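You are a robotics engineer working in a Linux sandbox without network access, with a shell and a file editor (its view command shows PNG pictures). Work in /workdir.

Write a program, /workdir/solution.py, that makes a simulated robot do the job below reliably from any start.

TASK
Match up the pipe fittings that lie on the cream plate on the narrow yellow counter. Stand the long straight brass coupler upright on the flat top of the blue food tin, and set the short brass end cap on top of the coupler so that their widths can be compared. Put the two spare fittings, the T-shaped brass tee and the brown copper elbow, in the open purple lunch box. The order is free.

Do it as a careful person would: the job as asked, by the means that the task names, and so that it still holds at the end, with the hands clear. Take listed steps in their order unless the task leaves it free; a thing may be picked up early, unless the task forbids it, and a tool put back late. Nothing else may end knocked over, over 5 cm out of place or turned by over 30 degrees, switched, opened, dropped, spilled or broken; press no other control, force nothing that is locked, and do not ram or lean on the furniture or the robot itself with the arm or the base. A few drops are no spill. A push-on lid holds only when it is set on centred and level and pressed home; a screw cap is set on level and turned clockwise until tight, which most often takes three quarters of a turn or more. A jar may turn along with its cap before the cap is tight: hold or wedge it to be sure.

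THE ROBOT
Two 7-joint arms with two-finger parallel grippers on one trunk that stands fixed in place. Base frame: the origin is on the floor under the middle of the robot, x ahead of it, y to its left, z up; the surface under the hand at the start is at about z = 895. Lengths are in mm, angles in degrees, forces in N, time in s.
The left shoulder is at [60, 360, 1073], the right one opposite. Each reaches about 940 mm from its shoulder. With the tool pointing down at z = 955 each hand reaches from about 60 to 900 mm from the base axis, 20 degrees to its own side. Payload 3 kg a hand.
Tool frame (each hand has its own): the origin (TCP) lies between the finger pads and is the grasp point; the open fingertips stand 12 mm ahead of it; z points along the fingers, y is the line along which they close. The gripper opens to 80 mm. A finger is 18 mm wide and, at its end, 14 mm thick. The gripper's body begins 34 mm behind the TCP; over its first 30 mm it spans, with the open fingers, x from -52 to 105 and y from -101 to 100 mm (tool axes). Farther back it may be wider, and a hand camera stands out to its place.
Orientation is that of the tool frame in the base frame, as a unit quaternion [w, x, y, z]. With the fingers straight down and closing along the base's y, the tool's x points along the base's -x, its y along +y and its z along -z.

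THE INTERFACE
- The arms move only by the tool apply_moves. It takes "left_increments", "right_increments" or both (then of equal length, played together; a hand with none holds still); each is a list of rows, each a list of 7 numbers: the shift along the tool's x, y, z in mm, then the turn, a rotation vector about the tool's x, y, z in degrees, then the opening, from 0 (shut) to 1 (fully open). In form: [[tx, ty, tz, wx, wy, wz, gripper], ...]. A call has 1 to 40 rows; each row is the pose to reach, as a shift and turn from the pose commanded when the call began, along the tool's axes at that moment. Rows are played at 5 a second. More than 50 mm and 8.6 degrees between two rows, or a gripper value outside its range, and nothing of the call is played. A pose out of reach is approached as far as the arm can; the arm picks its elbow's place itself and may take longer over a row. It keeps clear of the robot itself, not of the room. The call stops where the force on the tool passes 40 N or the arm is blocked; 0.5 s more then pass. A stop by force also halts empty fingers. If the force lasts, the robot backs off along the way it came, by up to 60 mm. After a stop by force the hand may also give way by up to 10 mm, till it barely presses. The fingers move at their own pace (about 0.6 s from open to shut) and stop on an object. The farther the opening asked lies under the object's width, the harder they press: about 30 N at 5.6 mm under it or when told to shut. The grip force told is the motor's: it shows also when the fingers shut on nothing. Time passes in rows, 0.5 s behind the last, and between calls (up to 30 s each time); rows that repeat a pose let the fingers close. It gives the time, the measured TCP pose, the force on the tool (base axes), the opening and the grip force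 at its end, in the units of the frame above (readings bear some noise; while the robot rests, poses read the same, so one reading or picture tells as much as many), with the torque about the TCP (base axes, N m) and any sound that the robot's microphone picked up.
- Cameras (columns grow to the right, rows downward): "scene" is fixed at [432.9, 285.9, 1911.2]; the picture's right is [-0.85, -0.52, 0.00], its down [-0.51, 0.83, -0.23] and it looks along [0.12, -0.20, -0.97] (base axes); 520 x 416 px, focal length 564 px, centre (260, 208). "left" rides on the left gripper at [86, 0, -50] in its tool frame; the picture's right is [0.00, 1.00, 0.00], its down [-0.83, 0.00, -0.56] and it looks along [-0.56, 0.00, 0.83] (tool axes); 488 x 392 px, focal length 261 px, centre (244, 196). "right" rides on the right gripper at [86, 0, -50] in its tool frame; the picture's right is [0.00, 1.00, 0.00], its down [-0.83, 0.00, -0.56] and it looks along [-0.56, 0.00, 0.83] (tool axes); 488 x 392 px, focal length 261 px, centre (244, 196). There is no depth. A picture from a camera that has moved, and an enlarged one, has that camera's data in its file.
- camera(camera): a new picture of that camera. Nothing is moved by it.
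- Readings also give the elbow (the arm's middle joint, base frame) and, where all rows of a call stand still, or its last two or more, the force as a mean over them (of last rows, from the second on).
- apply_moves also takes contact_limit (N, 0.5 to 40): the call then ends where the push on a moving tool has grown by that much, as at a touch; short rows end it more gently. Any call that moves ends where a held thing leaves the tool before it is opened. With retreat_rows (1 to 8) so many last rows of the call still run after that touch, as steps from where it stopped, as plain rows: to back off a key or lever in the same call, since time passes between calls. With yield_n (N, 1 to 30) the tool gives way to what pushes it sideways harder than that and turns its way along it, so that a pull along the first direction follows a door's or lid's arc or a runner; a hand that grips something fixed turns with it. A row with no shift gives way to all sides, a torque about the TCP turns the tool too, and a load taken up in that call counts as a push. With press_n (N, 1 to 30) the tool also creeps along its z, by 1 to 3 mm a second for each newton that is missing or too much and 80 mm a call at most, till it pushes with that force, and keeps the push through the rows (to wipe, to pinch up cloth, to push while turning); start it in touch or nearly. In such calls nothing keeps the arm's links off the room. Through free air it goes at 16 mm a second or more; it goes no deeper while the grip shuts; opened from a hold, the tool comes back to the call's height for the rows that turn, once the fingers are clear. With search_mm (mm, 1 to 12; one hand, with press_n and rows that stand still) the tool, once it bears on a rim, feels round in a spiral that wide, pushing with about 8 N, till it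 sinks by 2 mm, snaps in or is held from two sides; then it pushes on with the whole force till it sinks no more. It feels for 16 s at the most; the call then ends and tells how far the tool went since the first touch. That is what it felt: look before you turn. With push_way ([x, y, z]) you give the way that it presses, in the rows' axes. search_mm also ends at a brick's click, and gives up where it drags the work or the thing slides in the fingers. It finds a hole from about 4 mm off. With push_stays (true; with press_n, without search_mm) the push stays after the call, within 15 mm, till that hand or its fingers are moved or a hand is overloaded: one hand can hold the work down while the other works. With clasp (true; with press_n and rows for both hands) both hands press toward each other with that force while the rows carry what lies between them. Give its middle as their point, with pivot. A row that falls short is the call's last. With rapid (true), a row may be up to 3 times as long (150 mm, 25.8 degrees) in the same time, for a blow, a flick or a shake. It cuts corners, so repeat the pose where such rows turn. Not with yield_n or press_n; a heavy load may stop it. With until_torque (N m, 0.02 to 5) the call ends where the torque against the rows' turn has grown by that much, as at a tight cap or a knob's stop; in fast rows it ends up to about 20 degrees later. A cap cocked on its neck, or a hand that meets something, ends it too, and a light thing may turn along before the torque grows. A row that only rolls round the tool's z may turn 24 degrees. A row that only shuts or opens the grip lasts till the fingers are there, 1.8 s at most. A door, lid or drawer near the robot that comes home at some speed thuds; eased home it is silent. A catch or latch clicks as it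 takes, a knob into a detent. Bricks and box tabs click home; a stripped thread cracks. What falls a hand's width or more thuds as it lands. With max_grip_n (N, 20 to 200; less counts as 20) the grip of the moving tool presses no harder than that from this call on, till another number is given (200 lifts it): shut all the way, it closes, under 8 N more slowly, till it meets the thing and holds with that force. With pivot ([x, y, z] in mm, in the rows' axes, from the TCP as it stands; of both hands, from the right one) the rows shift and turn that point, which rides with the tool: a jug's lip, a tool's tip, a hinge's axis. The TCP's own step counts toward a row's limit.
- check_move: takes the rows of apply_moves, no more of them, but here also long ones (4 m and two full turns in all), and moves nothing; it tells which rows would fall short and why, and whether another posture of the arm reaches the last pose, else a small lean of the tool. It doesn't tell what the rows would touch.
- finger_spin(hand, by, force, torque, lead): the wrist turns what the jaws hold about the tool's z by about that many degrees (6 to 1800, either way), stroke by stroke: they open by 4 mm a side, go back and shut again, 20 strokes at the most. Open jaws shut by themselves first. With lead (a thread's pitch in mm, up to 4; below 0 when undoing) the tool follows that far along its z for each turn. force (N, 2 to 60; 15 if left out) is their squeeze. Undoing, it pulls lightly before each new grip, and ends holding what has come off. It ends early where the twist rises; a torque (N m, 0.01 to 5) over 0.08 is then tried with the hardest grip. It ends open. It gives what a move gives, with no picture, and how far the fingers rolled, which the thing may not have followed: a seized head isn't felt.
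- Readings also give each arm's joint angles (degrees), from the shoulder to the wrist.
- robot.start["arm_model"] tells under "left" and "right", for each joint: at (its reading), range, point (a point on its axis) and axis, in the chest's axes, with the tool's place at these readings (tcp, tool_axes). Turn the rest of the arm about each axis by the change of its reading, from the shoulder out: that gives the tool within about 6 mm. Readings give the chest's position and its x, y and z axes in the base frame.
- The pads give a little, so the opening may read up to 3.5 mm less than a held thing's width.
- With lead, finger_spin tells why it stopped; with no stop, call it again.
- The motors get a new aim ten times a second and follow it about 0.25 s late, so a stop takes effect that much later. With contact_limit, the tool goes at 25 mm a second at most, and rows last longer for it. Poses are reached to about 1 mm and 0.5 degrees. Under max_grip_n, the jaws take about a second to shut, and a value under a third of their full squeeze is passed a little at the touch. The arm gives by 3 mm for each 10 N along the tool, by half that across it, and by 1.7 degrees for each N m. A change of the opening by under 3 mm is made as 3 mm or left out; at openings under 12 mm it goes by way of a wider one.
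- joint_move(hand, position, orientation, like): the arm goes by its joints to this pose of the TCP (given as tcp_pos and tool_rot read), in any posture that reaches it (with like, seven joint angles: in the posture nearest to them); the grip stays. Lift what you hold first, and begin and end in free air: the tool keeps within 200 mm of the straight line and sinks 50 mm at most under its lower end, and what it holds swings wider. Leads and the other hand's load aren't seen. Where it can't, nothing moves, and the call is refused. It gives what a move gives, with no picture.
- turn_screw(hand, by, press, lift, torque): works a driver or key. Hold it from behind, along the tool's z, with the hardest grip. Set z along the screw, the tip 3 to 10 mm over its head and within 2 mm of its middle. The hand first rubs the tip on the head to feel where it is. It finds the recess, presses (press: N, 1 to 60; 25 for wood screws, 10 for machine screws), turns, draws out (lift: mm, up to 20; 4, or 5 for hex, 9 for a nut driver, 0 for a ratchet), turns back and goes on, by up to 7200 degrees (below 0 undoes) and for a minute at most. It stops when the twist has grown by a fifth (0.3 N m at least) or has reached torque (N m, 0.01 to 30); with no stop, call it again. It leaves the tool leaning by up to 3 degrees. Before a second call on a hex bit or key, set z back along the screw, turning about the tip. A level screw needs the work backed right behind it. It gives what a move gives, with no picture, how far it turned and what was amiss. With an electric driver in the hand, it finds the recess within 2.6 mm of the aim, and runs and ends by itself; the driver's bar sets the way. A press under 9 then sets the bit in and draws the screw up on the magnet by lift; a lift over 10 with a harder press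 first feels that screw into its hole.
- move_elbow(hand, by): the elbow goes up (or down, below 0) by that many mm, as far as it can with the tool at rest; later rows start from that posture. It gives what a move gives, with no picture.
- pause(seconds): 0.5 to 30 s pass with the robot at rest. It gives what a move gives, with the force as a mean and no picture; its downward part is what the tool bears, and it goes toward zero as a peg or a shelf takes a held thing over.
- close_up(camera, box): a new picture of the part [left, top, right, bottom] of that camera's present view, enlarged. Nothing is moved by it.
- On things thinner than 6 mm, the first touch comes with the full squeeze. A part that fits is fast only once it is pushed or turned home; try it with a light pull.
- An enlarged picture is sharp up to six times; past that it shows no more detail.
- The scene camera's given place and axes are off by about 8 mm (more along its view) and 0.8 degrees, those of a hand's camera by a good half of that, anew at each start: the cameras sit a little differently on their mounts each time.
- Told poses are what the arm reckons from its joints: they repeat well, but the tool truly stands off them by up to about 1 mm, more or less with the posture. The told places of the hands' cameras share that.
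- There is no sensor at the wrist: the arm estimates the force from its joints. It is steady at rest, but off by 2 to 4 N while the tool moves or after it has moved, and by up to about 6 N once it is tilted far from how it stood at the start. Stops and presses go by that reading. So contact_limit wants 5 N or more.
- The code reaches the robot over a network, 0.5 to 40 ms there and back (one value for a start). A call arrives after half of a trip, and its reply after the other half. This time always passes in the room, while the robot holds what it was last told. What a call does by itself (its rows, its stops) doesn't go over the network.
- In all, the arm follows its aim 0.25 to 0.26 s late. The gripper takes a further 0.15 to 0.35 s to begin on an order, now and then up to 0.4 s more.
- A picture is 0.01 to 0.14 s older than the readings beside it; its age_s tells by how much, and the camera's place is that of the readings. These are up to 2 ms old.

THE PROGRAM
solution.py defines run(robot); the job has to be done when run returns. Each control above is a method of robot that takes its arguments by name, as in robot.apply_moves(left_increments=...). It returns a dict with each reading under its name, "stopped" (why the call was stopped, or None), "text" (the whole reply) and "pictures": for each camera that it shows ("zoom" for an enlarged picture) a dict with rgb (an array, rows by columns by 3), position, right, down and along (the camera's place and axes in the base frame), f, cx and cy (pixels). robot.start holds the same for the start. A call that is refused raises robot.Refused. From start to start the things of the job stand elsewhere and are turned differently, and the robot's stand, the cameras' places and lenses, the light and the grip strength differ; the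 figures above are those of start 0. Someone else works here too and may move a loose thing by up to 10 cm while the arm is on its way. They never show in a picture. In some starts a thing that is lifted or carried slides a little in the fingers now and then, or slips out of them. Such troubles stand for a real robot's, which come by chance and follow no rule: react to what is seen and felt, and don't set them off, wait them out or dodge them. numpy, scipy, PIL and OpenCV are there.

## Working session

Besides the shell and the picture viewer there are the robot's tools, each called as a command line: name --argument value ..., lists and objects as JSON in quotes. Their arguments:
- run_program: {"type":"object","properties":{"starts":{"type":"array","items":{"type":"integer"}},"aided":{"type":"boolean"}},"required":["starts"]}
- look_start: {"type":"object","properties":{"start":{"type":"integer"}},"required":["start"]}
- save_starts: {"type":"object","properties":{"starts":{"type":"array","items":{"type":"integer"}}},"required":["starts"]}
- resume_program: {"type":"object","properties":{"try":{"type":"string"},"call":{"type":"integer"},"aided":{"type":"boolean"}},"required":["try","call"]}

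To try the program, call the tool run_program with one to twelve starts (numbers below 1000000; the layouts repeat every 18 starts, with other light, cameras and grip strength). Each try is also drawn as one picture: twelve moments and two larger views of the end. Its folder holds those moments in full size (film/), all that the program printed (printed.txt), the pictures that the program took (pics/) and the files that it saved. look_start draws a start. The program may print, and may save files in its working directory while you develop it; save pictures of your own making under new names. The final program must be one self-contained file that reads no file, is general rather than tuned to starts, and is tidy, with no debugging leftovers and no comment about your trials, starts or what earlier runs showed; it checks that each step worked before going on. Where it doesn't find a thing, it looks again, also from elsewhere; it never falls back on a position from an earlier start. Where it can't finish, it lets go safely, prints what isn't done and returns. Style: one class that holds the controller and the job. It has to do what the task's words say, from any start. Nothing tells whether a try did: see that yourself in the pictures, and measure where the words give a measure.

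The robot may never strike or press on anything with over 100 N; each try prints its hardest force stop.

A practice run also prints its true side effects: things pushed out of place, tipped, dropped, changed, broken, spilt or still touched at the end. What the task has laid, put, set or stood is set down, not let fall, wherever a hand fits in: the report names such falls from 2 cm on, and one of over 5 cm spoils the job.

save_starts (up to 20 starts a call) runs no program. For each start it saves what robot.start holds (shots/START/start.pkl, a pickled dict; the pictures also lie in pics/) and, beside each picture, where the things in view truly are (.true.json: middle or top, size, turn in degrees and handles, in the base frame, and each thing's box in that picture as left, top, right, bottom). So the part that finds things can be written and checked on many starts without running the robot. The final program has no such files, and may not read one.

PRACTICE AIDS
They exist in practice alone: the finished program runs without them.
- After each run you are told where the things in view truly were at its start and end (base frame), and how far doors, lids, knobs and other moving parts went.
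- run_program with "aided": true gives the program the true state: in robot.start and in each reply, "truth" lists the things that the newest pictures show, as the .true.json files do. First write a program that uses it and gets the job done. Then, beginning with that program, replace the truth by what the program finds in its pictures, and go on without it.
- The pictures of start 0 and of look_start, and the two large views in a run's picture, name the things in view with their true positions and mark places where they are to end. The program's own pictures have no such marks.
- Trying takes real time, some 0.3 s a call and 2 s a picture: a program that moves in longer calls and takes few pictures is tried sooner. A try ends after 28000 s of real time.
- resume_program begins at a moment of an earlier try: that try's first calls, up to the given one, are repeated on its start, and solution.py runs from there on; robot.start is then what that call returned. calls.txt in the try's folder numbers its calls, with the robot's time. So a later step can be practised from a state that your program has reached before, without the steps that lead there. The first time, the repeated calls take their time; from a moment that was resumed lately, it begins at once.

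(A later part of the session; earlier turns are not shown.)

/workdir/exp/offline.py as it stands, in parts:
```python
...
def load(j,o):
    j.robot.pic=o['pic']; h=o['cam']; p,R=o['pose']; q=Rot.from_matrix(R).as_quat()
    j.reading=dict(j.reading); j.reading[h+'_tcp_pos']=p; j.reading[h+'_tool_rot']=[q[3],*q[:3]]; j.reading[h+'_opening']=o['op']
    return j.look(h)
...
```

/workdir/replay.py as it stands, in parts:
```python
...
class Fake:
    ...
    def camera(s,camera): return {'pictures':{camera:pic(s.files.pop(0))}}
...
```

run_program --starts '[1008,1009,1010,1011,1012,1013,1014,1015,1016,1017,1018,1019]'

```text
start 1008: the program ran to its end; ended at 176 s after 228 calls; force stops 0; side effects: none; picture: runs/028_start1008/film.png
truly, at the start (base frame, mm): pipe coupler middle [715.0, 90.0, 921.0], turned 0.0 degrees; food tin middle [642.0, -164.0, 945.0], turned 24.0 degrees; pipe cap middle [635.0, 90.0, 909.0], turned 2.0 degrees; pipe tee middle [648.0, 22.0, 911.0], turned 0.0 degrees; lunch box middle [636.0, 416.0, 920.0], turned 93.0 degrees; pipe elbow middle [711.0, 20.0, 909.0], turned 0.0 degrees; left hutch door middle [826.0, 197.0, 1199.0], slid to 0.0 (shut 0.0, open 500.0); right hutch door middle [815.0, -368.0, 1199.0], slid to 0.0 (shut 0.0, open 500.0); enamel plate middle [674.0, 50.0, 907.0], turned 0.0 degrees; water carboy middle [674.0, -565.0, 1110.0], turned -75.0 degrees
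truly, at the end (base frame, mm): pipe coupler middle [642.0, -164.0, 1016.0], turned -30.0 degrees; food tin middle [642.0, -164.0, 945.0], turned 24.0 degrees; pipe cap middle [642.0, -165.0, 1046.0], turned 30.0 degrees; pipe tee middle [673.0, 418.0, 910.0], turned 45.0 degrees; lunch box middle [636.0, 416.0, 920.0], turned 93.0 degrees; pipe elbow middle [600.0, 413.0, 909.0], turned -45.0 degrees; right hutch door middle [815.0, -368.0, 1199.0], slid to 0.0 (shut 0.0, open 500.0); water carboy middle [674.0, -565.0, 1110.0], turned -75.0 degrees; left hutch door middle [826.0, 197.0, 1199.0], slid to 0.0 (shut 0.0, open 500.0); enamel plate middle [674.0, 50.0, 907.0], turned 0.0 degrees; dish paste tub middle [755.0, 562.0, 968.0], turned -70.0 degrees
truly, parts that move: left hutch door slides from 0 (shut) to 500 (open) mm: 0 at the start, 0 to 0 on the way, 0 at the end; right hutch door slides from 0 (shut) to 500 (open) mm: 0 at the start, 0 to 0 on the way, 0 at the end; counter drawer slides from 0 (shut) to 312 (open) mm: 45 at the start, 45 to 45 on the way, 45 at the end
Done: the coupler stands on the tin with the cap on it; the tee and the elbow are in the box.

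start 1009: the program ran to its end; ended at 174 s after 227 calls; force stops 0; side effects: none; picture: runs/028_start1009/film.png
truly, at the start (base frame, mm): pipe coupler middle [715.0, -10.0, 921.0], turned 0.0 degrees; food tin middle [736.0, -274.0, 945.0], turned 135.0 degrees; pipe cap middle [635.0, -10.0, 909.0], turned 2.0 degrees; pipe tee middle [648.0, -78.0, 911.0], turned 0.0 degrees; lunch box middle [682.0, 259.0, 919.0], turned -20.0 degrees; pipe elbow middle [711.0, -80.0, 909.0], turned 0.0 degrees; left hutch door middle [826.0, 97.0, 1199.0], slid to 0.0 (shut 0.0, open 500.0); right hutch door middle [815.0, -468.0, 1199.0], slid to 0.0 (shut 0.0, open 500.0); enamel plate middle [674.0, -50.0, 907.0], turned 0.0 degrees; shelf cloth middle [851.0, -174.0, 1506.0], its own corners [[786.0, -235.0, 1438.0], [957.0, -241.0, 1521.0], [964.0, -120.0, 1521.0], [790.0, -116.0, 1443.0]], 80% lying open
truly, at the end (base frame, mm): pipe coupler middle [736.0, -274.0, 1016.0], turned -30.0 degrees; food tin middle [736.0, -274.0, 945.0], turned 135.0 degrees; pipe cap middle [734.0, -273.0, 1046.0], turned 30.0 degrees; pipe tee middle [670.0, 225.0, 910.0], turned 30.0 degrees; lunch box middle [682.0, 259.0, 919.0], turned -19.0 degrees; pipe elbow middle [690.0, 280.0, 908.0], turned 0.0 degrees; right hutch door middle [815.0, -468.0, 1199.0], slid to 0.0 (shut 0.0, open 500.0); dish paste tub middle [755.0, 462.0, 968.0], turned -70.0 degrees; left hutch door middle [826.0, 97.0, 1199.0], slid to 0.0 (shut 0.0, open 500.0); water carboy middle [674.0, -665.0, 1110.0], turned -75.0 degrees; enamel plate middle [674.0, -50.0, 907.0], turned 0.0 degrees; dish soap bottle middle [835.0, 488.0, 1026.0], turned 0.0 degrees
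truly, parts that move: left hutch door slides from 0 (shut) to 500 (open) mm: 0 at the start, 0 to 0 on the way, 0 at the end; right hutch door slides from 0 (shut) to 500 (open) mm: 0 at the start, 0 to 0 on the way, 0 at the end; counter drawer slides from 0 (shut) to 312 (open) mm: 45 at the start, 45 to 45 on the way, 45 at the end
Done: the coupler stands on the tin with the cap on it; the tee and the elbow are in the box.

start 1010: the program ran to its end; ended at 181 s after 228 calls; force stops 0; side effects: none; picture: runs/028_start1010/film.png
truly, at the start (base frame, mm): pipe coupler middle [715.0, -10.0, 921.0], turned 0.0 degrees; food tin middle [635.0, -362.0, 945.0], turned -2.0 degrees; pipe cap middle [635.0, -10.0, 909.0], turned 2.0 degrees; pipe tee middle [648.0, -78.0, 911.0], turned 0.0 degrees; lunch box middle [689.0, 287.0, 919.0], turned -85.0 degrees; pipe elbow middle [711.0, -80.0, 909.0], turned 0.0 degrees; left hutch door middle [826.0, 97.0, 1199.0], slid to 0.0 (shut 0.0, open 500.0); right hutch door middle [815.0, -468.0, 1199.0], slid to 0.0 (shut 0.0, open 500.0); enamel plate middle [674.0, -50.0, 907.0], turned 0.0 degrees; dish paste tub middle [755.0, 462.0, 968.0], turned -70.0 degrees; water carboy middle [674.0, -665.0, 1110.0], turned -75.0 degrees; shelf cloth middle [851.0, -174.0, 1506.0], its own corners [[786.0, -235.0, 1438.0], [957.0, -241.0, 1521.0], [964.0, -120.0, 1521.0], [790.0, -116.0, 1443.0]], 80% lying open; dish soap bottle middle [835.0, 488.0, 1026.0], turned 0.0 degrees
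truly, at the end (base frame, mm): pipe coupler middle [636.0, -362.0, 1016.0], turned 30.0 degrees; food tin middle [635.0, -362.0, 945.0], turned -2.0 degrees; pipe cap middle [635.0, -362.0, 1046.0], turned 30.0 degrees; pipe tee middle [654.0, 284.0, 910.0], turned 1.0 degrees; lunch box middle [689.0, 287.0, 919.0], turned -85.0 degrees; pipe elbow middle [722.0, 290.0, 908.0], turned -90.0 degrees; right hutch door middle [815.0, -468.0, 1199.0], slid to 0.0 (shut 0.0, open 500.0); dish paste tub middle [755.0, 462.0, 968.0], turned -70.0 degrees; left hutch door middle [826.0, 97.0, 1199.0], slid to 0.0 (shut 0.0, open 500.0); water carboy middle [674.0, -665.0, 1110.0], turned -75.0 degrees; enamel plate middle [675.0, -50.0, 907.0], turned 0.0 degrees; dish soap bottle middle [835.0, 488.0, 1026.0], turned 0.0 degrees
truly, parts that move: left hutch door slides from 0 (shut) to 500 (open) mm: 0 at the start, 0 to 0 on the way, 0 at the end; right hutch door slides from 0 (shut) to 500 (open) mm: 0 at the start, 0 to 0 on the way, 0 at the end; counter drawer slides from 0 (shut) to 312 (open) mm: 45 at the start, 45 to 45 on the way, 45 at the end
Done: the coupler stands on the tin with the cap on it; the tee and the elbow are in the box.

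start 1011: the program ran to its end; ended at 191 s after 244 calls; force stops 0; side effects: none; picture: runs/028_start1011/film.png
truly, at the start (base frame, mm): pipe coupler middle [765.0, -10.0, 921.0], turned 0.0 degrees; food tin middle [739.0, -266.0, 945.0], turned 13.0 degrees; pipe cap middle [685.0, -10.0, 909.0], turned 2.0 degrees; pipe tee middle [698.0, -78.0, 911.0], turned 0.0 degrees; lunch box middle [690.0, 222.0, 919.0], turned -17.0 degrees; pipe elbow middle [761.0, -80.0, 909.0], turned 0.0 degrees; right hutch door middle [865.0, -468.0, 1199.0], slid to 0.0 (shut 0.0, open 500.0); left hutch door middle [876.0, 97.0, 1199.0], slid to 0.0 (shut 0.0, open 500.0); enamel plate middle [724.0, -50.0, 907.0], turned 0.0 degrees; shelf cloth middle [901.0, -174.0, 1506.0], its own corners [[836.0, -235.0, 1438.0], [1007.0, -241.0, 1521.0], [1014.0, -120.0, 1521.0], [840.0, -116.0, 1443.0]], 80% lying open; dish paste tub middle [805.0, 462.0, 968.0], turned -70.0 degrees; dish soap bottle middle [885.0, 488.0, 1026.0], turned 0.0 degrees
truly, at the end (base frame, mm): pipe coupler middle [739.0, -266.0, 1016.0], turned 30.0 degrees; food tin middle [739.0, -266.0, 945.0], turned 13.0 degrees; pipe cap middle [738.0, -266.0, 1046.0], turned 30.0 degrees; pipe tee middle [698.0, 248.0, 910.0], turned 1.0 degrees; lunch box middle [690.0, 222.0, 919.0], turned -17.0 degrees; pipe elbow middle [676.0, 181.0, 908.0], turned 30.0 degrees; right hutch door middle [865.0, -468.0, 1199.0], slid to 0.0 (shut 0.0, open 500.0); dish paste tub middle [805.0, 462.0, 968.0], turned -70.0 degrees; left hutch door middle [876.0, 97.0, 1199.0], slid to 0.0 (shut 0.0, open 500.0)
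truly, parts that move: right hutch door slides from 0 (shut) to 500 (open) mm: 0 at the start, 0 to 0 on the way, 0 at the end; left hutch door slides from 0 (shut) to 500 (open) mm: 0 at the start, 0 to 0 on the way, 0 at the end; counter drawer slides from 0 (shut) to 312 (open) mm: 45 at the start, 45 to 45 on the way, 45 at the end
Done: the coupler stands on the tin with the cap on it; the tee and the elbow are in the box.

start 1012: the program ran to its end; ended at 180 s after 241 calls; force stops 0; side effects: none; picture: runs/028_start1012/film.png
truly, at the start (base frame, mm): pipe coupler middle [715.0, -10.0, 921.0], turned 0.0 degrees; food tin middle [663.0, -381.0, 945.0], turned 123.0 degrees; pipe cap middle [635.0, -10.0, 909.0], turned 2.0 degrees; pipe tee middle [648.0, -78.0, 911.0], turned 0.0 degrees; lunch box middle [658.0, 279.0, 919.0], turned -37.0 degrees; pipe elbow middle [711.0, -80.0, 909.0], turned 0.0 degrees; left hutch door middle [826.0, 97.0, 1199.0], slid to 0.0 (shut 0.0, open 500.0); right hutch door middle [815.0, -468.0, 1199.0], slid to 0.0 (shut 0.0, open 500.0); dish paste tub middle [755.0, 462.0, 968.0], turned -70.0 degrees; dish soap bottle middle [835.0, 488.0, 1026.0], turned 0.0 degrees; water carboy middle [674.0, -665.0, 1110.0], turned -75.0 degrees; enamel plate middle [674.0, -50.0, 907.0], turned 0.0 degrees; salad bowl middle [805.0, 645.0, 1002.0], turned 0.0 degrees
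truly, at the end (base frame, mm): pipe coupler middle [664.0, -381.0, 1016.0], turned 30.0 degrees; food tin middle [663.0, -381.0, 945.0], turned 124.0 degrees; pipe cap middle [663.0, -381.0, 1046.0], turned -30.0 degrees; pipe tee middle [636.0, 251.0, 910.0], turned 15.0 degrees; lunch box middle [658.0, 279.0, 919.0], turned -37.0 degrees; pipe elbow middle [675.0, 301.0, 908.0], turned 0.0 degrees; right hutch door middle [815.0, -468.0, 1199.0], slid to 0.0 (shut 0.0, open 500.0); dish paste tub middle [755.0, 462.0, 968.0], turned -70.0 degrees; left hutch door middle [826.0, 97.0, 1199.0], slid to 0.0 (shut 0.0, open 500.0); water carboy middle [674.0, -665.0, 1110.0], turned -75.0 degrees; enamel plate middle [674.0, -50.0, 907.0], turned 0.0 degrees; dish soap bottle middle [835.0, 488.0, 1026.0], turned 0.0 degrees
truly, parts that move: left hutch door slides from 0 (shut) to 500 (open) mm: 0 at the start, 0 to 0 on the way, 0 at the end; right hutch door slides from 0 (shut) to 500 (open) mm: 0 at the start, 0 to 0 on the way, 0 at the end; counter drawer slides from 0 (shut) to 312 (open) mm: 45 at the start, 45 to 45 on the way, 45 at the end
Done: the coupler stands on the tin with the cap on it; the tee and the elbow are in the box.

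start 1013: the program ran to its end; ended at 166 s after 224 calls; force stops 0; side effects: none; picture: runs/028_start1013/film.png
truly, at the start (base frame, mm): pipe coupler middle [715.0, -10.0, 921.0], turned 0.0 degrees; food tin middle [601.0, -301.0, 945.0], turned 52.0 degrees; pipe cap middle [635.0, -10.0, 909.0], turned 2.0 degrees; pipe tee middle [648.0, -78.0, 911.0], turned 0.0 degrees; lunch box middle [657.0, 253.0, 919.0], turned 151.0 degrees; pipe elbow middle [711.0, -80.0, 909.0], turned 0.0 degrees; left hutch door middle [826.0, 97.0, 1199.0], slid to 0.0 (shut 0.0, open 500.0); enamel plate middle [674.0, -50.0, 907.0], turned 0.0 degrees; right hutch door middle [815.0, -468.0, 1199.0], slid to 0.0 (shut 0.0, open 500.0); dish paste tub middle [755.0, 462.0, 968.0], turned -70.0 degrees
truly, at the end (base frame, mm): pipe coupler middle [602.0, -301.0, 1016.0], turned 30.0 degrees; food tin middle [601.0, -301.0, 945.0], turned 52.0 degrees; pipe cap middle [601.0, -301.0, 1046.0], turned 30.0 degrees; pipe tee middle [672.0, 282.0, 910.0], turned 15.0 degrees; lunch box middle [657.0, 253.0, 919.0], turned 151.0 degrees; pipe elbow middle [638.0, 221.0, 908.0], turned 15.0 degrees; right hutch door middle [815.0, -468.0, 1199.0], slid to 0.0 (shut 0.0, open 500.0); dish paste tub middle [755.0, 462.0, 968.0], turned -70.0 degrees; left hutch door middle [826.0, 97.0, 1199.0], slid to 0.0 (shut 0.0, open 500.0); water carboy middle [674.0, -665.0, 1110.0], turned -75.0 degrees; enamel plate middle [674.0, -50.0, 907.0], turned 0.0 degrees; dish soap bottle middle [835.0, 488.0, 1026.0], turned 0.0 degrees
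truly, parts that move: left hutch door slides from 0 (shut) to 500 (open) mm: 0 at the start, 0 to 0 on the way, 0 at the end; right hutch door slides from 0 (shut) to 500 (open) mm: 0 at the start, 0 to 0 on the way, 0 at the end; counter drawer slides from 0 (shut) to 312 (open) mm: 45 at the start, 45 to 45 on the way, 45 at the end
Done: the coupler stands on the tin with the cap on it; the tee and the elbow are in the box.

start 1014: the program ran to its end; ended at 178 s after 229 calls; force stops 0; side effects: none; picture: runs/028_start1014/film.png
truly, at the start (base frame, mm): pipe coupler middle [665.0, 90.0, 921.0], turned 0.0 degrees; food tin middle [693.0, -203.0, 945.0], turned 87.0 degrees; pipe cap middle [585.0, 90.0, 909.0], turned 2.0 degrees; pipe tee middle [598.0, 22.0, 911.0], turned 0.0 degrees; lunch box middle [633.0, 386.0, 919.0], turned -178.0 degrees; pipe elbow middle [661.0, 20.0, 909.0], turned 0.0 degrees; left hutch door middle [776.0, 197.0, 1199.0], slid to 0.0 (shut 0.0, open 500.0); enamel plate middle [624.0, 50.0, 907.0], turned 0.0 degrees; right hutch door middle [765.0, -368.0, 1199.0], slid to 0.0 (shut 0.0, open 500.0); dish paste tub middle [705.0, 562.0, 968.0], turned -70.0 degrees; shelf cloth middle [801.0, -74.0, 1506.0], its own corners [[736.0, -135.0, 1438.0], [907.0, -141.0, 1521.0], [914.0, -20.0, 1521.0], [740.0, -16.0, 1443.0]], 80% lying open; dish soap bottle middle [785.0, 588.0, 1026.0], turned 0.0 degrees; counter drawer middle [694.0, 253.0, 751.0], slid to 45.0 (shut 0.0, open 312.0)
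truly, at the end (base frame, mm): pipe coupler middle [694.0, -203.0, 1016.0], turned 31.0 degrees; food tin middle [693.0, -203.0, 945.0], turned 87.0 degrees; pipe cap middle [693.0, -203.0, 1046.0], turned 30.0 degrees; pipe tee middle [633.0, 351.0, 910.0], turned -45.0 degrees; lunch box middle [633.0, 386.0, 919.0], turned -178.0 degrees; pipe elbow middle [631.0, 415.0, 908.0], turned 0.0 degrees; right hutch door middle [765.0, -368.0, 1199.0], slid to 0.0 (shut 0.0, open 500.0); left hutch door middle [776.0, 197.0, 1199.0], slid to 0.0 (shut 0.0, open 500.0); water carboy middle [624.0, -565.0, 1110.0], turned -75.0 degrees; dish paste tub middle [705.0, 562.0, 968.0], turned -70.0 degrees; enamel plate middle [624.0, 50.0, 907.0], turned 0.0 degrees
truly, parts that move: left hutch door slides from 0 (shut) to 500 (open) mm: 0 at the start, 0 to 0 on the way, 0 at the end; right hutch door slides from 0 (shut) to 500 (open) mm: 0 at the start, 0 to 0 on the way, 0 at the end; counter drawer slides from 0 (shut) to 312 (open) mm: 45 at the start, 45 to 45 on the way, 45 at the end
Done: the coupler stands on the tin with the cap on it; the tee and the elbow are in the box.

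start 1015: the program ran to its end; ended at 178 s after 233 calls; force stops 0; side effects: none; picture: runs/028_start1015/film.png
truly, at the start (base frame, mm): pipe coupler middle [715.0, 40.0, 921.0], turned 0.0 degrees; food tin middle [590.0, -171.0, 946.0], turned 89.0 degrees; pipe cap middle [635.0, 40.0, 909.0], turned 2.0 degrees; pipe tee middle [648.0, -28.0, 911.0], turned 0.0 degrees; lunch box middle [698.0, 281.0, 919.0], turned 173.0 degrees; pipe elbow middle [711.0, -30.0, 909.0], turned 0.0 degrees; left hutch door middle [826.0, 147.0, 1199.0], slid to 0.0 (shut 0.0, open 500.0); right hutch door middle [815.0, -418.0, 1199.0], slid to 0.0 (shut 0.0, open 500.0); enamel plate middle [674.0, 0.0, 907.0], turned 0.0 degrees; dish paste tub middle [755.0, 512.0, 968.0], turned -70.0 degrees; water carboy middle [674.0, -615.0, 1110.0], turned -75.0 degrees; dish soap bottle middle [835.0, 538.0, 1026.0], turned 0.0 degrees
truly, at the end (base frame, mm): pipe coupler middle [593.0, -171.0, 1017.0], turned -30.0 degrees; food tin middle [590.0, -171.0, 946.0], turned 89.0 degrees; pipe cap middle [591.0, -170.0, 1047.0], turned 30.0 degrees; pipe tee middle [693.0, 245.0, 910.0], turned 44.0 degrees; lunch box middle [699.0, 281.0, 919.0], turned 173.0 degrees; pipe elbow middle [708.0, 304.0, 908.0], turned -14.0 degrees; right hutch door middle [815.0, -418.0, 1199.0], slid to 0.0 (shut 0.0, open 500.0); left hutch door middle [826.0, 147.0, 1199.0], slid to 0.0 (shut 0.0, open 500.0); water carboy middle [674.0, -615.0, 1110.0], turned -75.0 degrees
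truly, parts that move: left hutch door slides from 0 (shut) to 500 (open) mm: 0 at the start, 0 to 0 on the way, 0 at the end; right hutch door slides from 0 (shut) to 500 (open) mm: 0 at the start, 0 to 0 on the way, 0 at the end; counter drawer slides from 0 (shut) to 312 (open) mm: 45 at the start, 45 to 45 on the way, 45 at the end
Done: the coupler stands on the tin with the cap on it; the tee and the elbow are in the box.

start 1016: the program ran to its end; ended at 229 s after 300 calls; force stops 0; side effects: none; picture: runs/028_start1016/film.png
truly, at the start (base frame, mm): pipe coupler middle [665.0, 40.0, 921.0], turned 0.0 degrees; food tin middle [633.0, -226.0, 945.0], turned 179.0 degrees; pipe cap middle [585.0, 40.0, 909.0], turned 2.0 degrees; pipe tee middle [598.0, -28.0, 911.0], turned 0.0 degrees; lunch box middle [604.0, 245.0, 919.0], turned 154.0 degrees; pipe elbow middle [661.0, -30.0, 909.0], turned 0.0 degrees; right hutch door middle [765.0, -418.0, 1199.0], slid to 0.0 (shut 0.0, open 500.0); left hutch door middle [776.0, 147.0, 1199.0], slid to 0.0 (shut 0.0, open 500.0); water carboy middle [624.0, -615.0, 1110.0], turned -75.0 degrees; dish paste tub middle [705.0, 512.0, 968.0], turned -70.0 degrees; dish soap bottle middle [785.0, 538.0, 1026.0], turned 0.0 degrees; shelf cloth middle [801.0, -124.0, 1506.0], its own corners [[736.0, -185.0, 1438.0], [907.0, -191.0, 1521.0], [914.0, -70.0, 1521.0], [740.0, -66.0, 1443.0]], 80% lying open; enamel plate middle [624.0, 0.0, 907.0], turned 0.0 degrees
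truly, at the end (base frame, mm): pipe coupler middle [635.0, -226.0, 1016.0], turned -30.0 degrees; food tin middle [633.0, -226.0, 945.0], turned 179.0 degrees; pipe cap middle [633.0, -226.0, 1046.0], turned 30.0 degrees; pipe tee middle [616.0, 269.0, 910.0], turned 0.0 degrees; lunch box middle [604.0, 245.0, 919.0], turned 154.0 degrees; pipe elbow middle [589.0, 212.0, 908.0], turned 31.0 degrees; right hutch door middle [765.0, -418.0, 1199.0], slid to 0.0 (shut 0.0, open 500.0); left hutch door middle [776.0, 147.0, 1199.0], slid to 0.0 (shut 0.0, open 500.0); water carboy middle [624.0, -615.0, 1110.0], turned -75.0 degrees
truly, parts that move: right hutch door slides from 0 (shut) to 500 (open) mm: 0 at the start, 0 to 0 on the way, 0 at the end; left hutch door slides from 0 (shut) to 500 (open) mm: 0 at the start, 0 to 0 on the way, 0 at the end; counter drawer slides from 0 (shut) to 312 (open) mm: 45 at the start, 45 to 45 on the way, 45 at the end
elbow: it does not come to rest where it should
Done: the coupler stands on the tin with the cap on it; the tee and the elbow are in the box.

start 1017: the program ran to its end; ended at 166 s after 225 calls; force stops 0; side effects: none; picture: runs/028_start1017/film.png
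truly, at the start (base frame, mm): pipe coupler middle [715.0, 40.0, 921.0], turned 0.0 degrees; food tin middle [708.0, -269.0, 945.0], turned 121.0 degrees; pipe cap middle [635.0, 40.0, 909.0], turned 2.0 degrees; pipe tee middle [648.0, -28.0, 911.0], turned 0.0 degrees; lunch box middle [654.0, 298.0, 919.0], turned 37.0 degrees; pipe elbow middle [711.0, -30.0, 909.0], turned 0.0 degrees; left hutch door middle [826.0, 147.0, 1199.0], slid to 0.0 (shut 0.0, open 500.0); enamel plate middle [674.0, 0.0, 907.0], turned 0.0 degrees; right hutch door middle [815.0, -418.0, 1199.0], slid to 0.0 (shut 0.0, open 500.0)
truly, at the end (base frame, mm): pipe coupler middle [709.0, -269.0, 1016.0], turned 30.0 degrees; food tin middle [708.0, -269.0, 945.0], turned 121.0 degrees; pipe cap middle [707.0, -268.0, 1046.0], turned 30.0 degrees; pipe tee middle [669.0, 277.0, 910.0], turned -15.0 degrees; lunch box middle [654.0, 298.0, 919.0], turned 37.0 degrees; pipe elbow middle [632.0, 327.0, 908.0], turned -1.0 degrees; right hutch door middle [815.0, -418.0, 1199.0], slid to 0.0 (shut 0.0, open 500.0); left hutch door middle [826.0, 147.0, 1199.0], slid to 0.0 (shut 0.0, open 500.0); water carboy middle [674.0, -615.0, 1110.0], turned -75.0 degrees; dish paste tub middle [755.0, 512.0, 968.0], turned -70.0 degrees
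truly, parts that move: left hutch door slides from 0 (shut) to 500 (open) mm: 0 at the start, 0 to 0 on the way, 0 at the end; right hutch door slides from 0 (shut) to 500 (open) mm: 0 at the start, 0 to 0 on the way, 0 at the end; counter drawer slides from 0 (shut) to 312 (open) mm: 45 at the start, 45 to 45 on the way, 45 at the end
Done: the coupler stands on the tin with the cap on it; the tee and the elbow are in the box.

start 1018: the program ran to its end; ended at 166 s after 227 calls; force stops 0; side effects: none; picture: runs/028_start1018/film.png
truly, at the start (base frame, mm): pipe coupler middle [715.0, 90.0, 921.0], turned 0.0 degrees; food tin middle [739.0, -140.0, 945.0], turned 54.0 degrees; pipe cap middle [635.0, 90.0, 909.0], turned 2.0 degrees; pipe tee middle [648.0, 22.0, 911.0], turned 0.0 degrees; lunch box middle [658.0, 341.0, 920.0], turned 58.0 degrees; pipe elbow middle [711.0, 20.0, 909.0], turned 0.0 degrees; left hutch door middle [826.0, 197.0, 1199.0], slid to 0.0 (shut 0.0, open 500.0); dish paste tub middle [755.0, 562.0, 968.0], turned -70.0 degrees; right hutch door middle [815.0, -368.0, 1199.0], slid to 0.0 (shut 0.0, open 500.0); dish soap bottle middle [835.0, 588.0, 1026.0], turned 0.0 degrees; shelf cloth middle [851.0, -74.0, 1506.0], its own corners [[786.0, -135.0, 1438.0], [957.0, -141.0, 1521.0], [964.0, -20.0, 1521.0], [790.0, -16.0, 1443.0]], 80% lying open; enamel plate middle [674.0, 50.0, 907.0], turned 0.0 degrees
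truly, at the end (base frame, mm): pipe coupler middle [740.0, -140.0, 1016.0], turned -30.0 degrees; food tin middle [739.0, -140.0, 945.0], turned 54.0 degrees; pipe cap middle [740.0, -140.0, 1046.0], turned 30.0 degrees; pipe tee middle [684.0, 323.0, 910.0], turned 15.0 degrees; lunch box middle [658.0, 341.0, 919.0], turned 58.0 degrees; pipe elbow middle [627.0, 358.0, 909.0], turned 0.0 degrees; right hutch door middle [815.0, -368.0, 1199.0], slid to 0.0 (shut 0.0, open 500.0); water carboy middle [674.0, -565.0, 1110.0], turned -75.0 degrees; left hutch door middle [826.0, 197.0, 1199.0], slid to 0.0 (shut 0.0, open 500.0); enamel plate middle [674.0, 49.0, 907.0], turned 0.0 degrees; dish paste tub middle [755.0, 562.0, 968.0], turned -70.0 degrees
truly, parts that move: left hutch door slides from 0 (shut) to 500 (open) mm: 0 at the start, 0 to 0 on the way, 0 at the end; right hutch door slides from 0 (shut) to 500 (open) mm: 0 at the start, 0 to 0 on the way, 0 at the end; counter drawer slides from 0 (shut) to 312 (open) mm: 45 at the start, 45 to 45 on the way, 45 at the end
Done: the coupler stands on the tin with the cap on it; the tee and the elbow are in the box.

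start 1019: the program ran to its end; ended at 175 s after 230 calls; force stops 0; side effects: none; picture: runs/028_start1019/film.png
truly, at the start (base frame, mm): pipe coupler middle [715.0, 40.0, 921.0], turned 0.0 degrees; food tin middle [690.0, -324.0, 945.0], turned 145.0 degrees; pipe cap middle [635.0, 40.0, 909.0], turned 2.0 degrees; pipe tee middle [648.0, -28.0, 911.0], turned 0.0 degrees; lunch box middle [649.0, 218.0, 920.0], turned -77.0 degrees; pipe elbow middle [711.0, -30.0, 909.0], turned 0.0 degrees; left hutch door middle [826.0, 147.0, 1199.0], slid to 0.0 (shut 0.0, open 500.0); right hutch door middle [815.0, -418.0, 1199.0], slid to 0.0 (shut 0.0, open 500.0); enamel plate middle [674.0, 0.0, 907.0], turned 0.0 degrees
truly, at the end (base frame, mm): pipe coupler middle [690.0, -324.0, 1016.0], turned -30.0 degrees; food tin middle [690.0, -324.0, 945.0], turned 145.0 degrees; pipe cap middle [689.0, -325.0, 1046.0], turned 30.0 degrees; pipe tee middle [614.0, 210.0, 911.0], turned -15.0 degrees; lunch box middle [649.0, 218.0, 920.0], turned -76.0 degrees; pipe elbow middle [677.0, 226.0, 908.0], turned -30.0 degrees; right hutch door middle [815.0, -418.0, 1199.0], slid to 0.0 (shut 0.0, open 500.0); left hutch door middle [826.0, 147.0, 1199.0], slid to 0.0 (shut 0.0, open 500.0); water carboy middle [674.0, -615.0, 1110.0], turned -75.0 degrees; dish paste tub middle [755.0, 512.0, 968.0], turned -70.0 degrees
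truly, parts that move: left hutch door slides from 0 (shut) to 500 (open) mm: 0 at the start, 0 to 0 on the way, 0 at the end; right hutch door slides from 0 (shut) to 500 (open) mm: 0 at the start, 0 to 0 on the way, 0 at the end; counter drawer slides from 0 (shut) to 312 (open) mm: 45 at the start, 45 to 45 on the way, 45 at the end
Done: the coupler stands on the tin with the cap on it; the tee and the elbow are in the box.
```

```bash
cd /workdir && cp job.py job_028.py && cat job.py dev.py > solution.py
```

```text
(no output)
```

run_program --starts '[1016,1011]' --aided true

```text
start 1016: the program ran to its end; ended at 177 s after 229 calls; force stops 0; side effects: none; picture: runs/029_start1016/film.png
truly, at the start (base frame, mm): pipe coupler middle [665.0, 40.0, 921.0], turned 0.0 degrees; food tin middle [633.0, -226.0, 945.0], turned 179.0 degrees; pipe cap middle [585.0, 40.0, 909.0], turned 2.0 degrees; pipe tee middle [598.0, -28.0, 911.0], turned 0.0 degrees; lunch box middle [604.0, 245.0, 919.0], turned 154.0 degrees; pipe elbow middle [661.0, -30.0, 909.0], turned 0.0 degrees; right hutch door middle [765.0, -418.0, 1199.0], slid to 0.0 (shut 0.0, open 500.0); left hutch door middle [776.0, 147.0, 1199.0], slid to 0.0 (shut 0.0, open 500.0); water carboy middle [624.0, -615.0, 1110.0], turned -75.0 degrees; dish paste tub middle [705.0, 512.0, 968.0], turned -70.0 degrees; dish soap bottle middle [785.0, 538.0, 1026.0], turned 0.0 degrees; shelf cloth middle [801.0, -124.0, 1506.0], its own corners [[736.0, -185.0, 1438.0], [907.0, -191.0, 1521.0], [914.0, -70.0, 1521.0], [740.0, -66.0, 1443.0]], 80% lying open; enamel plate middle [624.0, 0.0, 907.0], turned 0.0 degrees
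truly, at the end (base frame, mm): pipe coupler middle [634.0, -226.0, 1016.0], turned 30.0 degrees; food tin middle [633.0, -226.0, 945.0], turned 179.0 degrees; pipe cap middle [633.0, -226.0, 1046.0], turned 30.0 degrees; pipe tee middle [615.0, 270.0, 910.0], turned 0.0 degrees; lunch box middle [604.0, 245.0, 919.0], turned 154.0 degrees; pipe elbow middle [589.0, 211.0, 908.0], turned 30.0 degrees; right hutch door middle [765.0, -418.0, 1199.0], slid to 0.0 (shut 0.0, open 500.0); left hutch door middle [776.0, 147.0, 1199.0], slid to 0.0 (shut 0.0, open 500.0); water carboy middle [624.0, -615.0, 1110.0], turned -75.0 degrees
truly, parts that move: right hutch door slides from 0 (shut) to 500 (open) mm: 0 at the start, 0 to 0 on the way, 0 at the end; left hutch door slides from 0 (shut) to 500 (open) mm: 0 at the start, 0 to 0 on the way, 0 at the end; counter drawer slides from 0 (shut) to 312 (open) mm: 45 at the start, 45 to 45 on the way, 45 at the end
Done: the coupler stands on the tin with the cap on it; the tee and the elbow are in the box.
calls 229 time 176.6

start 1011: the program ran to its end; ended at 181 s after 229 calls; force stops 0; side effects: none; picture: runs/029_start1011/film.png
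truly, at the start (base frame, mm): pipe coupler middle [765.0, -10.0, 921.0], turned 0.0 degrees; food tin middle [739.0, -266.0, 945.0], turned 13.0 degrees; pipe cap middle [685.0, -10.0, 909.0], turned 2.0 degrees; pipe tee middle [698.0, -78.0, 911.0], turned 0.0 degrees; lunch box middle [690.0, 222.0, 919.0], turned -17.0 degrees; pipe elbow middle [761.0, -80.0, 909.0], turned 0.0 degrees; right hutch door middle [865.0, -468.0, 1199.0], slid to 0.0 (shut 0.0, open 500.0); left hutch door middle [876.0, 97.0, 1199.0], slid to 0.0 (shut 0.0, open 500.0); enamel plate middle [724.0, -50.0, 907.0], turned 0.0 degrees; shelf cloth middle [901.0, -174.0, 1506.0], its own corners [[836.0, -235.0, 1438.0], [1007.0, -241.0, 1521.0], [1014.0, -120.0, 1521.0], [840.0, -116.0, 1443.0]], 80% lying open; dish paste tub middle [805.0, 462.0, 968.0], turned -70.0 degrees; dish soap bottle middle [885.0, 488.0, 1026.0], turned 0.0 degrees
truly, at the end (base frame, mm): pipe coupler middle [740.0, -266.0, 1016.0], turned 30.0 degrees; food tin middle [739.0, -266.0, 945.0], turned 13.0 degrees; pipe cap middle [739.0, -266.0, 1046.0], turned 30.0 degrees; pipe tee middle [698.0, 248.0, 910.0], turned 0.0 degrees; lunch box middle [690.0, 222.0, 919.0], turned -17.0 degrees; pipe elbow middle [680.0, 188.0, 908.0], turned 45.0 degrees; right hutch door middle [865.0, -468.0, 1199.0], slid to 0.0 (shut 0.0, open 500.0); dish paste tub middle [805.0, 462.0, 968.0], turned -70.0 degrees; left hutch door middle [876.0, 97.0, 1199.0], slid to 0.0 (shut 0.0, open 500.0)
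truly, parts that move: right hutch door slides from 0 (shut) to 500 (open) mm: 0 at the start, 0 to 0 on the way, 0 at the end; left hutch door slides from 0 (shut) to 500 (open) mm: 0 at the start, 0 to 0 on the way, 0 at the end; counter drawer slides from 0 (shut) to 312 (open) mm: 45 at the start, 45 to 45 on the way, 45 at the end
Done: the coupler stands on the tin with the cap on it; the tee and the elbow are in the box.
calls 229 time 180.6
```

```bash
cd /workdir && cp job.py solution.py && python3 ev.py 029; awk '/STEP elbow/{f=1} f' runs/029_start1016/log.txt | sed -n 18,110p | cut -c1-220
```

```text
029_start1011 cour capr> capr teel> teel elbl> elbl
     slide elbow [-0.2  0.6  3.8] @209
029_start1016 cour capr> capr teel> teel elbl> elbl
191 143.0 l 3 [626.5 -12.4 953.2  -1.6  17.9] op 28.2 0.0 F [0.2, -2.8, 0.9]   
192 144.6 l 5 [ 564.1   -0.9 1089.2    0.1   12.3] op 28.2 0.1 F [0.3, -2.3, 2.7]   
194   SEE plate[624.6  -1.  900. ]e[ 0.6 -1. ] elbow[644.7  -4.5 908.8]t0e[-0.3 -0.5 -0.2] | elb0.04
STEP elbow
WAY elbow left None 0.2s
199 147.2 l 6 [651.6  -3.6 949.9  -0.3  -0.3] op 47.3 0.0 F [1.1, -1.3, 2.0]   
200   SEE elbow[645.4  -4.1 908.3]t0e[ 0.4 -0.1 -0.7] | elb0.04
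201 148.0 l 1 [653.   -4.4 945.5  -0.3   0.3] op 47.3 0.0 F [0.3, -1.6, 2.3]   
202 149.9 l 7 [652.5  -4.5 914.9  -0.3   0.2] op 47.3 0.0 F [0.8, -2.7, 1.6] 8  
203   SEE elbow[645.2  -4.  908.6]t0e[ 0.2  0.  -0.4] | elb0.02
204 151.7 l 1 [652.3  -4.7 915.   -0.3  -0.2] op 36.4 36.0 F [0.4, -1.6, 0.9]   
205 152.6 l 2 [652.6  -4.5 934.7  -0.3  -0.1] op 36.4 36.1 F [-0.2, -1.0, 0.2]   
206   SEE LOAD elbow[645.2  -4.4 927.9]t0e[ 0.2 -0.4 -1.1]T1 [7.4 0.1 6.8] | elb0.03 elb0.03
207 153.8 l 2 [652.1  -4.4 986.2  -0.3  -0.3] op 36.4 35.6 F [2.3, -1.9, 0.1]   
208 156.1 l 9 [576.1 243.3 993.6   0.3  11.9] op 36.4 35.9 F [1.8, 0.3, 1.2]   
210   SEE box[607.1 244.  899. ]e[ 3.1 -1. ] tee[617.3 269.8 908.9]t1e[ 2.3 -0.2 -1.1] LOAD elbow[569.9 243.3 986. ]t10e[-0.1  0.3  0. ]T12 [7.6 0.  6.1] | elb0.03 elb0.03 tee0.04
212 158.4 l 6 [597.5 214.4 995.1  29.5   1.6] op 36.4 36.1 F [-1.0, -0.8, -0.6]   
214   SEE box[604.8 244.4 899. ]e[ 0.8 -0.6] tee[616.5 269.8 908.9]t1e[ 1.5 -0.2 -1.1] LOAD elbow[591.1 210.7 988.2]t1e[ 0.1 -0.3  0.2]T2 [ 7.5 -0.   6.7] | elb0.03 elb0.04 tee0.03
216 159.6 l 1 [595.5 216.4 994.8  30.    0.9] op 36.4 36.3 F [0.3, -0.9, -0.5]   
217 162.9 l 14 [595.3 216.4 928.6  30.4   0.9] op 36.4 35.0 F [1.7, -1.9, 1.7] 7  
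218 165.4 l 11 [595.1 215.2 914.5  29.9   0.7] op 36.4 35.5 F [0.3, -1.5, 2.6] 6 stopped in row 10 (left hand): the force on the tool changed by as much as was asked; the commanded pose now l 
219 166.6 l 1 [595.  215.2 914.4  29.9   0.7] op 47.3 0.0 F [0.0, -1.6, 1.9]   
220 167.7 l 3 [594.9 215.3 949.5  29.9   0.7] op 47.3 0.1 F [-0.9, -0.3, -1.6]   
221 169.6 l 6 [564.6 212.  987.8   0.   12.3] op 47.3 0.0 F [1.4, -0.8, 1.0]   
223   SEE box[604.  245.1 899. ]e[0.  0.1] elbow[589.3 211.1 907.3]t1e[ 0.3  0.1 -0.7] tee[616.4 269.3 909.8]t3e[ 1.4 -0.7 -0.2] | tee0.23 elb0.11
STEP coupler
224 171.0 l 3 [ 564.1  211.7 1090.7    0.2   12.2] op 47.3 0.1 F [-0.6, -3.4, 0.1]   
225 172.8 l 6 [ 480.2  310.5 1200.    -0.3   14.9] op 47.3 0.0 F [-0.4, -0.4, -0.2]   
226 174.6 r 6 [ 607.  -226.  1096.6   -0.1   12. ] op 38.1 0.0 F [0.6, -0.9, 2.8]   
228   SEE tin[ 633.8 -226.   995. ]e[0.8 0. ] cap[ 632.2 -225.8 1045.5]t0e[-0.8  0.2 -0.5] coupler[ 632.  -225.9 1017. ]t0e[-2.   0.1  1. ] | cou0.09 cap0.03
STEP parking
STEP parking
229 176.6 r 6 [ 480.3 -309.8 1199.2   -0.1   15.2] op 38.1 0.0 F [1.4, 0.6, 1.2]   
```

```bash
cd /workdir && sed -n '150,300p' runs/028_start1016/calls.txt | awk '{printf "%s:%s:%s  ",$1,$2,substr($4,1,5)} END{print ""}'; ls runs/028_start1016/pics | grep png | tail -60 | tr '\n' ' '; cat callpic.py; python3 - <<'E'
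import json,glob,numpy as np
from scipy.spatial.transform import Rotation
for f in sorted(glob.glob('/workdir/runs/028_start1016/pics/*.json'))[-52:]:
    d=json.load(open(f))
    if 'position' not in d: continue
    A=np.c_[d['right'],d['down'],d['along']]; C=np.c_[[0,1,0],[-0.83,0,-0.56],[-0.56,0,0.83]]
    R=A@np.linalg.inv(C); o=np.array(d['position'])-R@[86,0,-50]
    print(f.split('/')[-1],o.round(1),round(np.degrees(np.arctan2(-R[0,1],R[1,1])),1),round(np.degrees(np.arctan2(-R[2,0],-R[2,2])),1))
E
```

```text
150:116.7:apply  151:116.7:camer  152:116.8:close  153:117.2:check  154:117.9:apply  155:121.2:apply  156:123.6:apply  157:124.8:apply  158:125.9:apply  159:126.9:apply  160:127.0:camer  161:127.1:close  162:129.7:apply  163:129.8:camer  164:129.9:close  165:130.2:check  166:130.2:check  167:131.3:check  168:131.4:check  169:131.5:check  170:131.5:check  171:133.3:apply  172:133.3:close  173:134.1:apply  174:136.0:apply  175:136.1:close  176:137.2:apply  177:137.3:check  178:138.1:apply  179:139.0:apply  180:139.8:apply  181:139.8:close  182:139.9:check  183:140.7:apply  184:142.5:apply  185:143.6:apply  186:144.8:apply  187:146.5:apply  188:146.6:camer  189:146.8:close  190:147.0:check  191:147.0:check  192:147.2:check  193:147.2:check  194:149.0:apply  195:149.1:close  196:149.8:apply  197:151.8:apply  198:151.8:close  199:153.0:apply  200:153.9:apply  201:153.9:close  202:155.0:apply  203:157.4:apply  204:157.4:camer  205:157.5:close  206:157.8:check  207:159.5:apply  208:159.6:camer  209:159.7:close  210:159.9:check  211:160.7:apply  212:160.8:camer  213:160.9:close  214:161.2:check  215:161.9:apply  216:165.4:apply  217:167.0:apply  218:167.0:camer  219:167.1:close  220:167.4:check  221:168.2:apply  222:168.2:camer  223:168.3:close  224:168.6:check  225:169.3:apply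  226:172.7:apply  227:173.8:apply  228:175.4:apply  229:175.4:camer  230:175.5:close  231:175.8:check  232:176.6:apply  233:176.6:camer  234:176.7:close  235:177.0:check  236:177.7:apply  237:181.4:apply  238:182.9:apply  239:182.9:camer  240:183.1:close  241:183.3:check  242:184.1:apply  243:184.1:camer  244:184.2:close  245:184.5:check  246:185.3:apply  247:185.3:camer  248:185.4:close  249:185.7:check  250:186.4:apply  251:186.5:camer  252:186.6:close  253:186.8:check  254:188.4:apply  255:189.4:apply  256:189.5:close  257:189.6:check  258:190.4:apply  259:192.2:apply  260:193.3:apply  261:194.5:apply  262:195.6:apply  263:195.7:camer  264:195.8:close  265:196.0:check  266:196.0:check  267:196.1:check  268:196.2:check  269:197.2:apply  270:197.2:close  271:198.0:apply  272:199.9:apply  273:199.9:close  274:201.1:apply  275:202.1:apply  276:202.1:close  277:203.2:apply  278:205.5:apply  279:205.5:camer  280:205.6:close  281:205.9:check  282:208.4:apply  283:208.5:camer  284:208.6:close  285:208.9:check  286:209.6:apply  287:212.9:apply  288:215.6:apply  289:216.5:apply  290:217.7:apply  291:219.5:apply  292:219.5:camer  293:219.6:close  294:220.9:apply  295:222.7:apply  296:225.3:apply  297:225.3:camer  298:225.4:close  299:228.0:apply  300:228.9:apply  
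136_zoom.png 144_left.png 145_zoom.png 151_zoom.png 155_zoom.png 158_zoom.png 162_left.png 163_zoom.png 166_left.png 167_zoom.png 170_left.png 171_zoom.png 181_left.png 182_zoom.png 184_left.png 185_zoom.png 194_zoom.png 197_zoom.png 204_zoom.png 212_left.png 213_zoom.png 219_zoom.png 222_zoom.png 225_zoom.png 229_left.png 230_zoom.png 233_left.png 234_zoom.png 237_left.png 238_zoom.png 244_left.png 245_zoom.png 248_left.png 249_zoom.png 256_left.png 257_zoom.png 260_left.png 261_zoom.png 266_left.png 267_zoom.png 270_left.png 271_zoom.png 275_left.png 276_zoom.png 279_left.png 280_zoom.png 284_zoom.png 292_left.png 293_zoom.png 299_zoom.png 302_zoom.png 305_zoom.png 308_left.png 309_zoom.png 313_left.png 314_zoom.png 323_left.png 324_zoom.png 328_right.png 329_zoom.png import sys,glob,os
def pics(d):
    calls=[l.split() for l in open(d+'/calls.txt') if l[0].isdigit()]
    ns=[int(c[0]) for c in calls if c[3] in('camera','close_up')]
    fs=[f for f in sorted(glob.glob(d+'/pics/*.png'),key=lambda f:int(os.path.basename(f).split('_')[0])) if not os.path.basename(f).startswith('000')]
    return ns,fs
if __name__=='__main__':
    ns,fs=pics('runs/'+sys.argv[1])
    assert len(ns)==len(fs),(len(ns),len(fs))
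    m=dict(zip(ns,fs)); print(*[m[int(n)] for n in sys.argv[2:]])
166_left.json [620.8 271.6 995.5] -0.2 7.7
167_zoom.json [620.8 271.5 995.3] -0.2 7.7
170_left.json [616.4 269.4 996.5] 0.3 8.0
171_zoom.json [616.4 269.4 996.6] 0.3 8.0
181_left.json [592.2 269.5 990.5] -0.2 12.1
182_zoom.json [592.3 269.6 990.7] -0.2 12.1
184_left.json [ 5.6540e+02 -1.0000e+00  1.0902e+03] 0.1 12.1
185_zoom.json [ 5.6550e+02 -8.0000e-01  1.0902e+03] 0.1 12.1
194_zoom.json [643.7 -39.7 954.7] -0.5 18.1
197_zoom.json [644.3 -40.3 918.7] 0.0 18.3
204_zoom.json [627.7 -12.2 924.8] -0.9 18.3
212_left.json [ 5.6550e+02 -6.0000e-01  1.0906e+03] 0.1 12.0
213_zoom.json [ 5.6560e+02 -7.0000e-01  1.0906e+03] 0.1 12.0
219_zoom.json [652.4  -5.2 950.9] -1.4 0.2
222_zoom.json [652.9  -4.4 915.7] -1.3 0.3
225_zoom.json [653.   -4.1 935.9] -1.3 0.3
229_left.json [577.5 243.5 993.4] -0.0 12.0
230_zoom.json [577.5 243.4 993.6] -0.0 12.0
233_left.json [598.4 215.2 995.3] 29.8 2.1
234_zoom.json [598.4 215.2 995.3] 29.8 2.1
237_left.json [598.1 221.4 995. ] 30.3 2.1
238_zoom.json [598.1 221.4 994.9] 30.3 2.1
244_left.json [ 597.4  222.5 1005.1] 29.8 2.1
245_zoom.json [ 597.3  222.5 1005.1] 29.8 2.1
248_left.json [598.6 221.  994.9] 30.3 1.4
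249_zoom.json [598.5 221.2 994.5] 30.3 1.4
256_left.json [ 598.2  222.5 1005.1] 30.3 1.3
257_zoom.json [ 598.2  222.4 1005.3] 30.2 1.3
260_left.json [598.1 221.1 995.4] 29.8 1.1
261_zoom.json [598.1 221.2 995.2] 29.8 1.0
266_left.json [ 597.9  221.4 1005.2] 30.1 1.6
267_zoom.json [ 597.8  221.4 1005.2] 30.1 1.6
270_left.json [596.  216.7 995.8] 30.1 1.0
271_zoom.json [596.  216.7 995.7] 30.1 0.9
275_left.json [592.6 211.1 994.2] 30.1 1.4
276_zoom.json [592.7 211.1 994.3] 30.1 1.4
279_left.json [595.4 215.8 995.7] 30.1 1.4
280_zoom.json [595.3 215.8 995.7] 30.1 1.4
284_zoom.json [691.7 158.3 917.2] 0.4 1.3
292_left.json [659.  157.7 984.6] 0.1 12.2
293_zoom.json [659.1 157.8 984.4] 0.1 12.1
299_zoom.json [691.3 158.1 948.7] -0.1 0.3
302_zoom.json [691.  157.9 913.5] -0.0 -0.1
305_zoom.json [691.  157.9 934.1] -0.0 -0.1
308_left.json [580.5 243.5 995.7] 0.2 12.2
309_zoom.json [580.5 243.5 995.5] 0.2 12.2
313_left.json [596.2 216.4 997.1] 29.9 1.6
314_zoom.json [596.2 216.4 997.2] 29.9 1.6
323_left.json [564.9 213.1 988.6] -0.1 12.2
324_zoom.json [564.8 213.1 988.8] -0.1 12.2
328_right.json [ 606.8 -225.7 1098.2] 0.1 12.1
329_zoom.json [ 606.7 -226.  1097.6] 0.1 12.1
```

```bash
cd /workdir && cat > solution.py <<'E'
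import numpy as np
from scipy.spatial.transform import Rotation
def run(robot):
    r=robot.start
    def go(dz,step,**k):
        nonlocal r
        w,*q=r['left_tool_rot']; A=Rotation.from_quat([*q,w]).as_matrix()
        n=int(np.ceil(abs(dz)/step))
        r=robot.apply_moves(left_increments=[[*(np.array([0,0,dz*(i+1)/n])@A),0,0,0,0] for i in range(n)],**k)
        print(r['left_tcp_pos'],r['left_force'],r['left_torque'],r['left_joint angles'],(r['stopped'] or '')[:60])
    print(r['left_tcp_pos'],r['left_force'])
    go(928-r['left_tcp_pos'][2],5,contact_limit=7)
    robot.camera(camera='left'); robot.camera(camera='scene')
    print(robot.pause(seconds=1)['left_force'])
    for _ in range(3):
        go(-6,2,contact_limit=6)
    robot.camera(camera='left'); robot.camera(camera='scene')
E
```

```text
(no output)
```

resume_program --try "028_start1016" --call 215

```text
start 1016: the program ran to its end; ended at 171 s after 9 calls; force stops 0; side effects: elbow is still touched; tee is still touched; picture: runs/030_start1016/film.png
truly, at the start (base frame, mm): pipe coupler middle [665.0, 40.0, 921.0], turned 0.0 degrees; food tin middle [633.0, -226.0, 945.0], turned 179.0 degrees; pipe cap middle [585.0, 40.0, 909.0], turned 2.0 degrees; pipe tee middle [598.0, -28.0, 911.0], turned 0.0 degrees; lunch box middle [604.0, 245.0, 919.0], turned 154.0 degrees; pipe elbow middle [661.0, -30.0, 909.0], turned 0.0 degrees; right hutch door middle [765.0, -418.0, 1199.0], slid to 0.0 (shut 0.0, open 500.0); left hutch door middle [776.0, 147.0, 1199.0], slid to 0.0 (shut 0.0, open 500.0); water carboy middle [624.0, -615.0, 1110.0], turned -75.0 degrees; dish paste tub middle [705.0, 512.0, 968.0], turned -70.0 degrees; dish soap bottle middle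 [785.0, 538.0, 1026.0], turned 0.0 degrees; shelf cloth middle [801.0, -124.0, 1506.0], its own corners [[736.0, -185.0, 1438.0], [907.0, -191.0, 1521.0], [914.0, -70.0, 1521.0], [740.0, -66.0, 1443.0]], 80% lying open; enamel plate middle [624.0, 0.0, 907.0], turned 0.0 degrees
truly, at the end (base frame, mm): pipe coupler middle [635.0, -226.0, 1016.0], turned -30.0 degrees; food tin middle [633.0, -226.0, 945.0], turned 179.0 degrees; pipe cap middle [633.0, -226.0, 1046.0], turned 30.0 degrees; pipe tee middle [616.0, 269.0, 910.0], turned 0.0 degrees; lunch box middle [604.0, 245.0, 919.0], turned 154.0 degrees; pipe elbow middle [591.0, 218.0, 927.0], turned 30.0 degrees; counter drawer middle [694.0, 202.0, 751.0], slid to 45.0 (shut 0.0, open 312.0); enamel plate middle [625.0, 0.0, 907.0], turned 0.0 degrees; right hutch door middle [765.0, -418.0, 1199.0], slid to 0.0 (shut 0.0, open 500.0); left hutch door middle [776.0, 147.0, 1199.0], slid to 0.0 (shut 0.0, open 500.0); water carboy middle [624.0, -615.0, 1110.0], turned -75.0 degrees
truly, parts that move: right hutch door slides from 0 (shut) to 500 (open) mm: 0 at the start, 0 to 0 on the way, 0 at the end; left hutch door slides from 0 (shut) to 500 (open) mm: 0 at the start, 0 to 0 on the way, 0 at the end; counter drawer slides from 0 (shut) to 312 (open) mm: 45 at the start, 45 to 45 on the way, 45 at the end
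[597.8, 221.5, 994.2] [-0.1, 0.1, -1.2]
[598.4, 221.7, 933.1] [-0.3, -1.1, 2.9] [0.22, -0.08, 0.0] [1.7, 11.8, 13.0, 126.2, -5.4, 41.2, 48.6] stopped in row 14 (left hand): the force on the tool changed
[-1.0, -0.4, 2.1]
[597.5, 221.9, 932.9] [-0.5, -0.4, 1.5] [0.13, -0.06, -0.05] [1.8, 11.6, 12.9, 126.3, -5.7, 41.2, 49.0] stopped in row 3 (left hand): the force on the tool changed 
[597.6, 221.8, 932.9] [-1.1, 0.2, 2.0] [0.07, -0.07, -0.08] [1.9, 11.7, 12.9, 126.2, -5.9, 41.3, 49.0] stopped in row 3 (left hand): the force on the tool changed 
[597.8, 222.2, 933.0] [-0.7, -1.6, 1.3] [0.29, -0.07, -0.09] [1.7, 11.7, 12.9, 126.1, -5.2, 41.5, 48.4] stopped in row 3 (left hand): the force on the tool changed
```

```bash
cd /workdir && cp job.py solution.py; ls -t runs | head -2
```

```text
030_start1016
029_start1016
```

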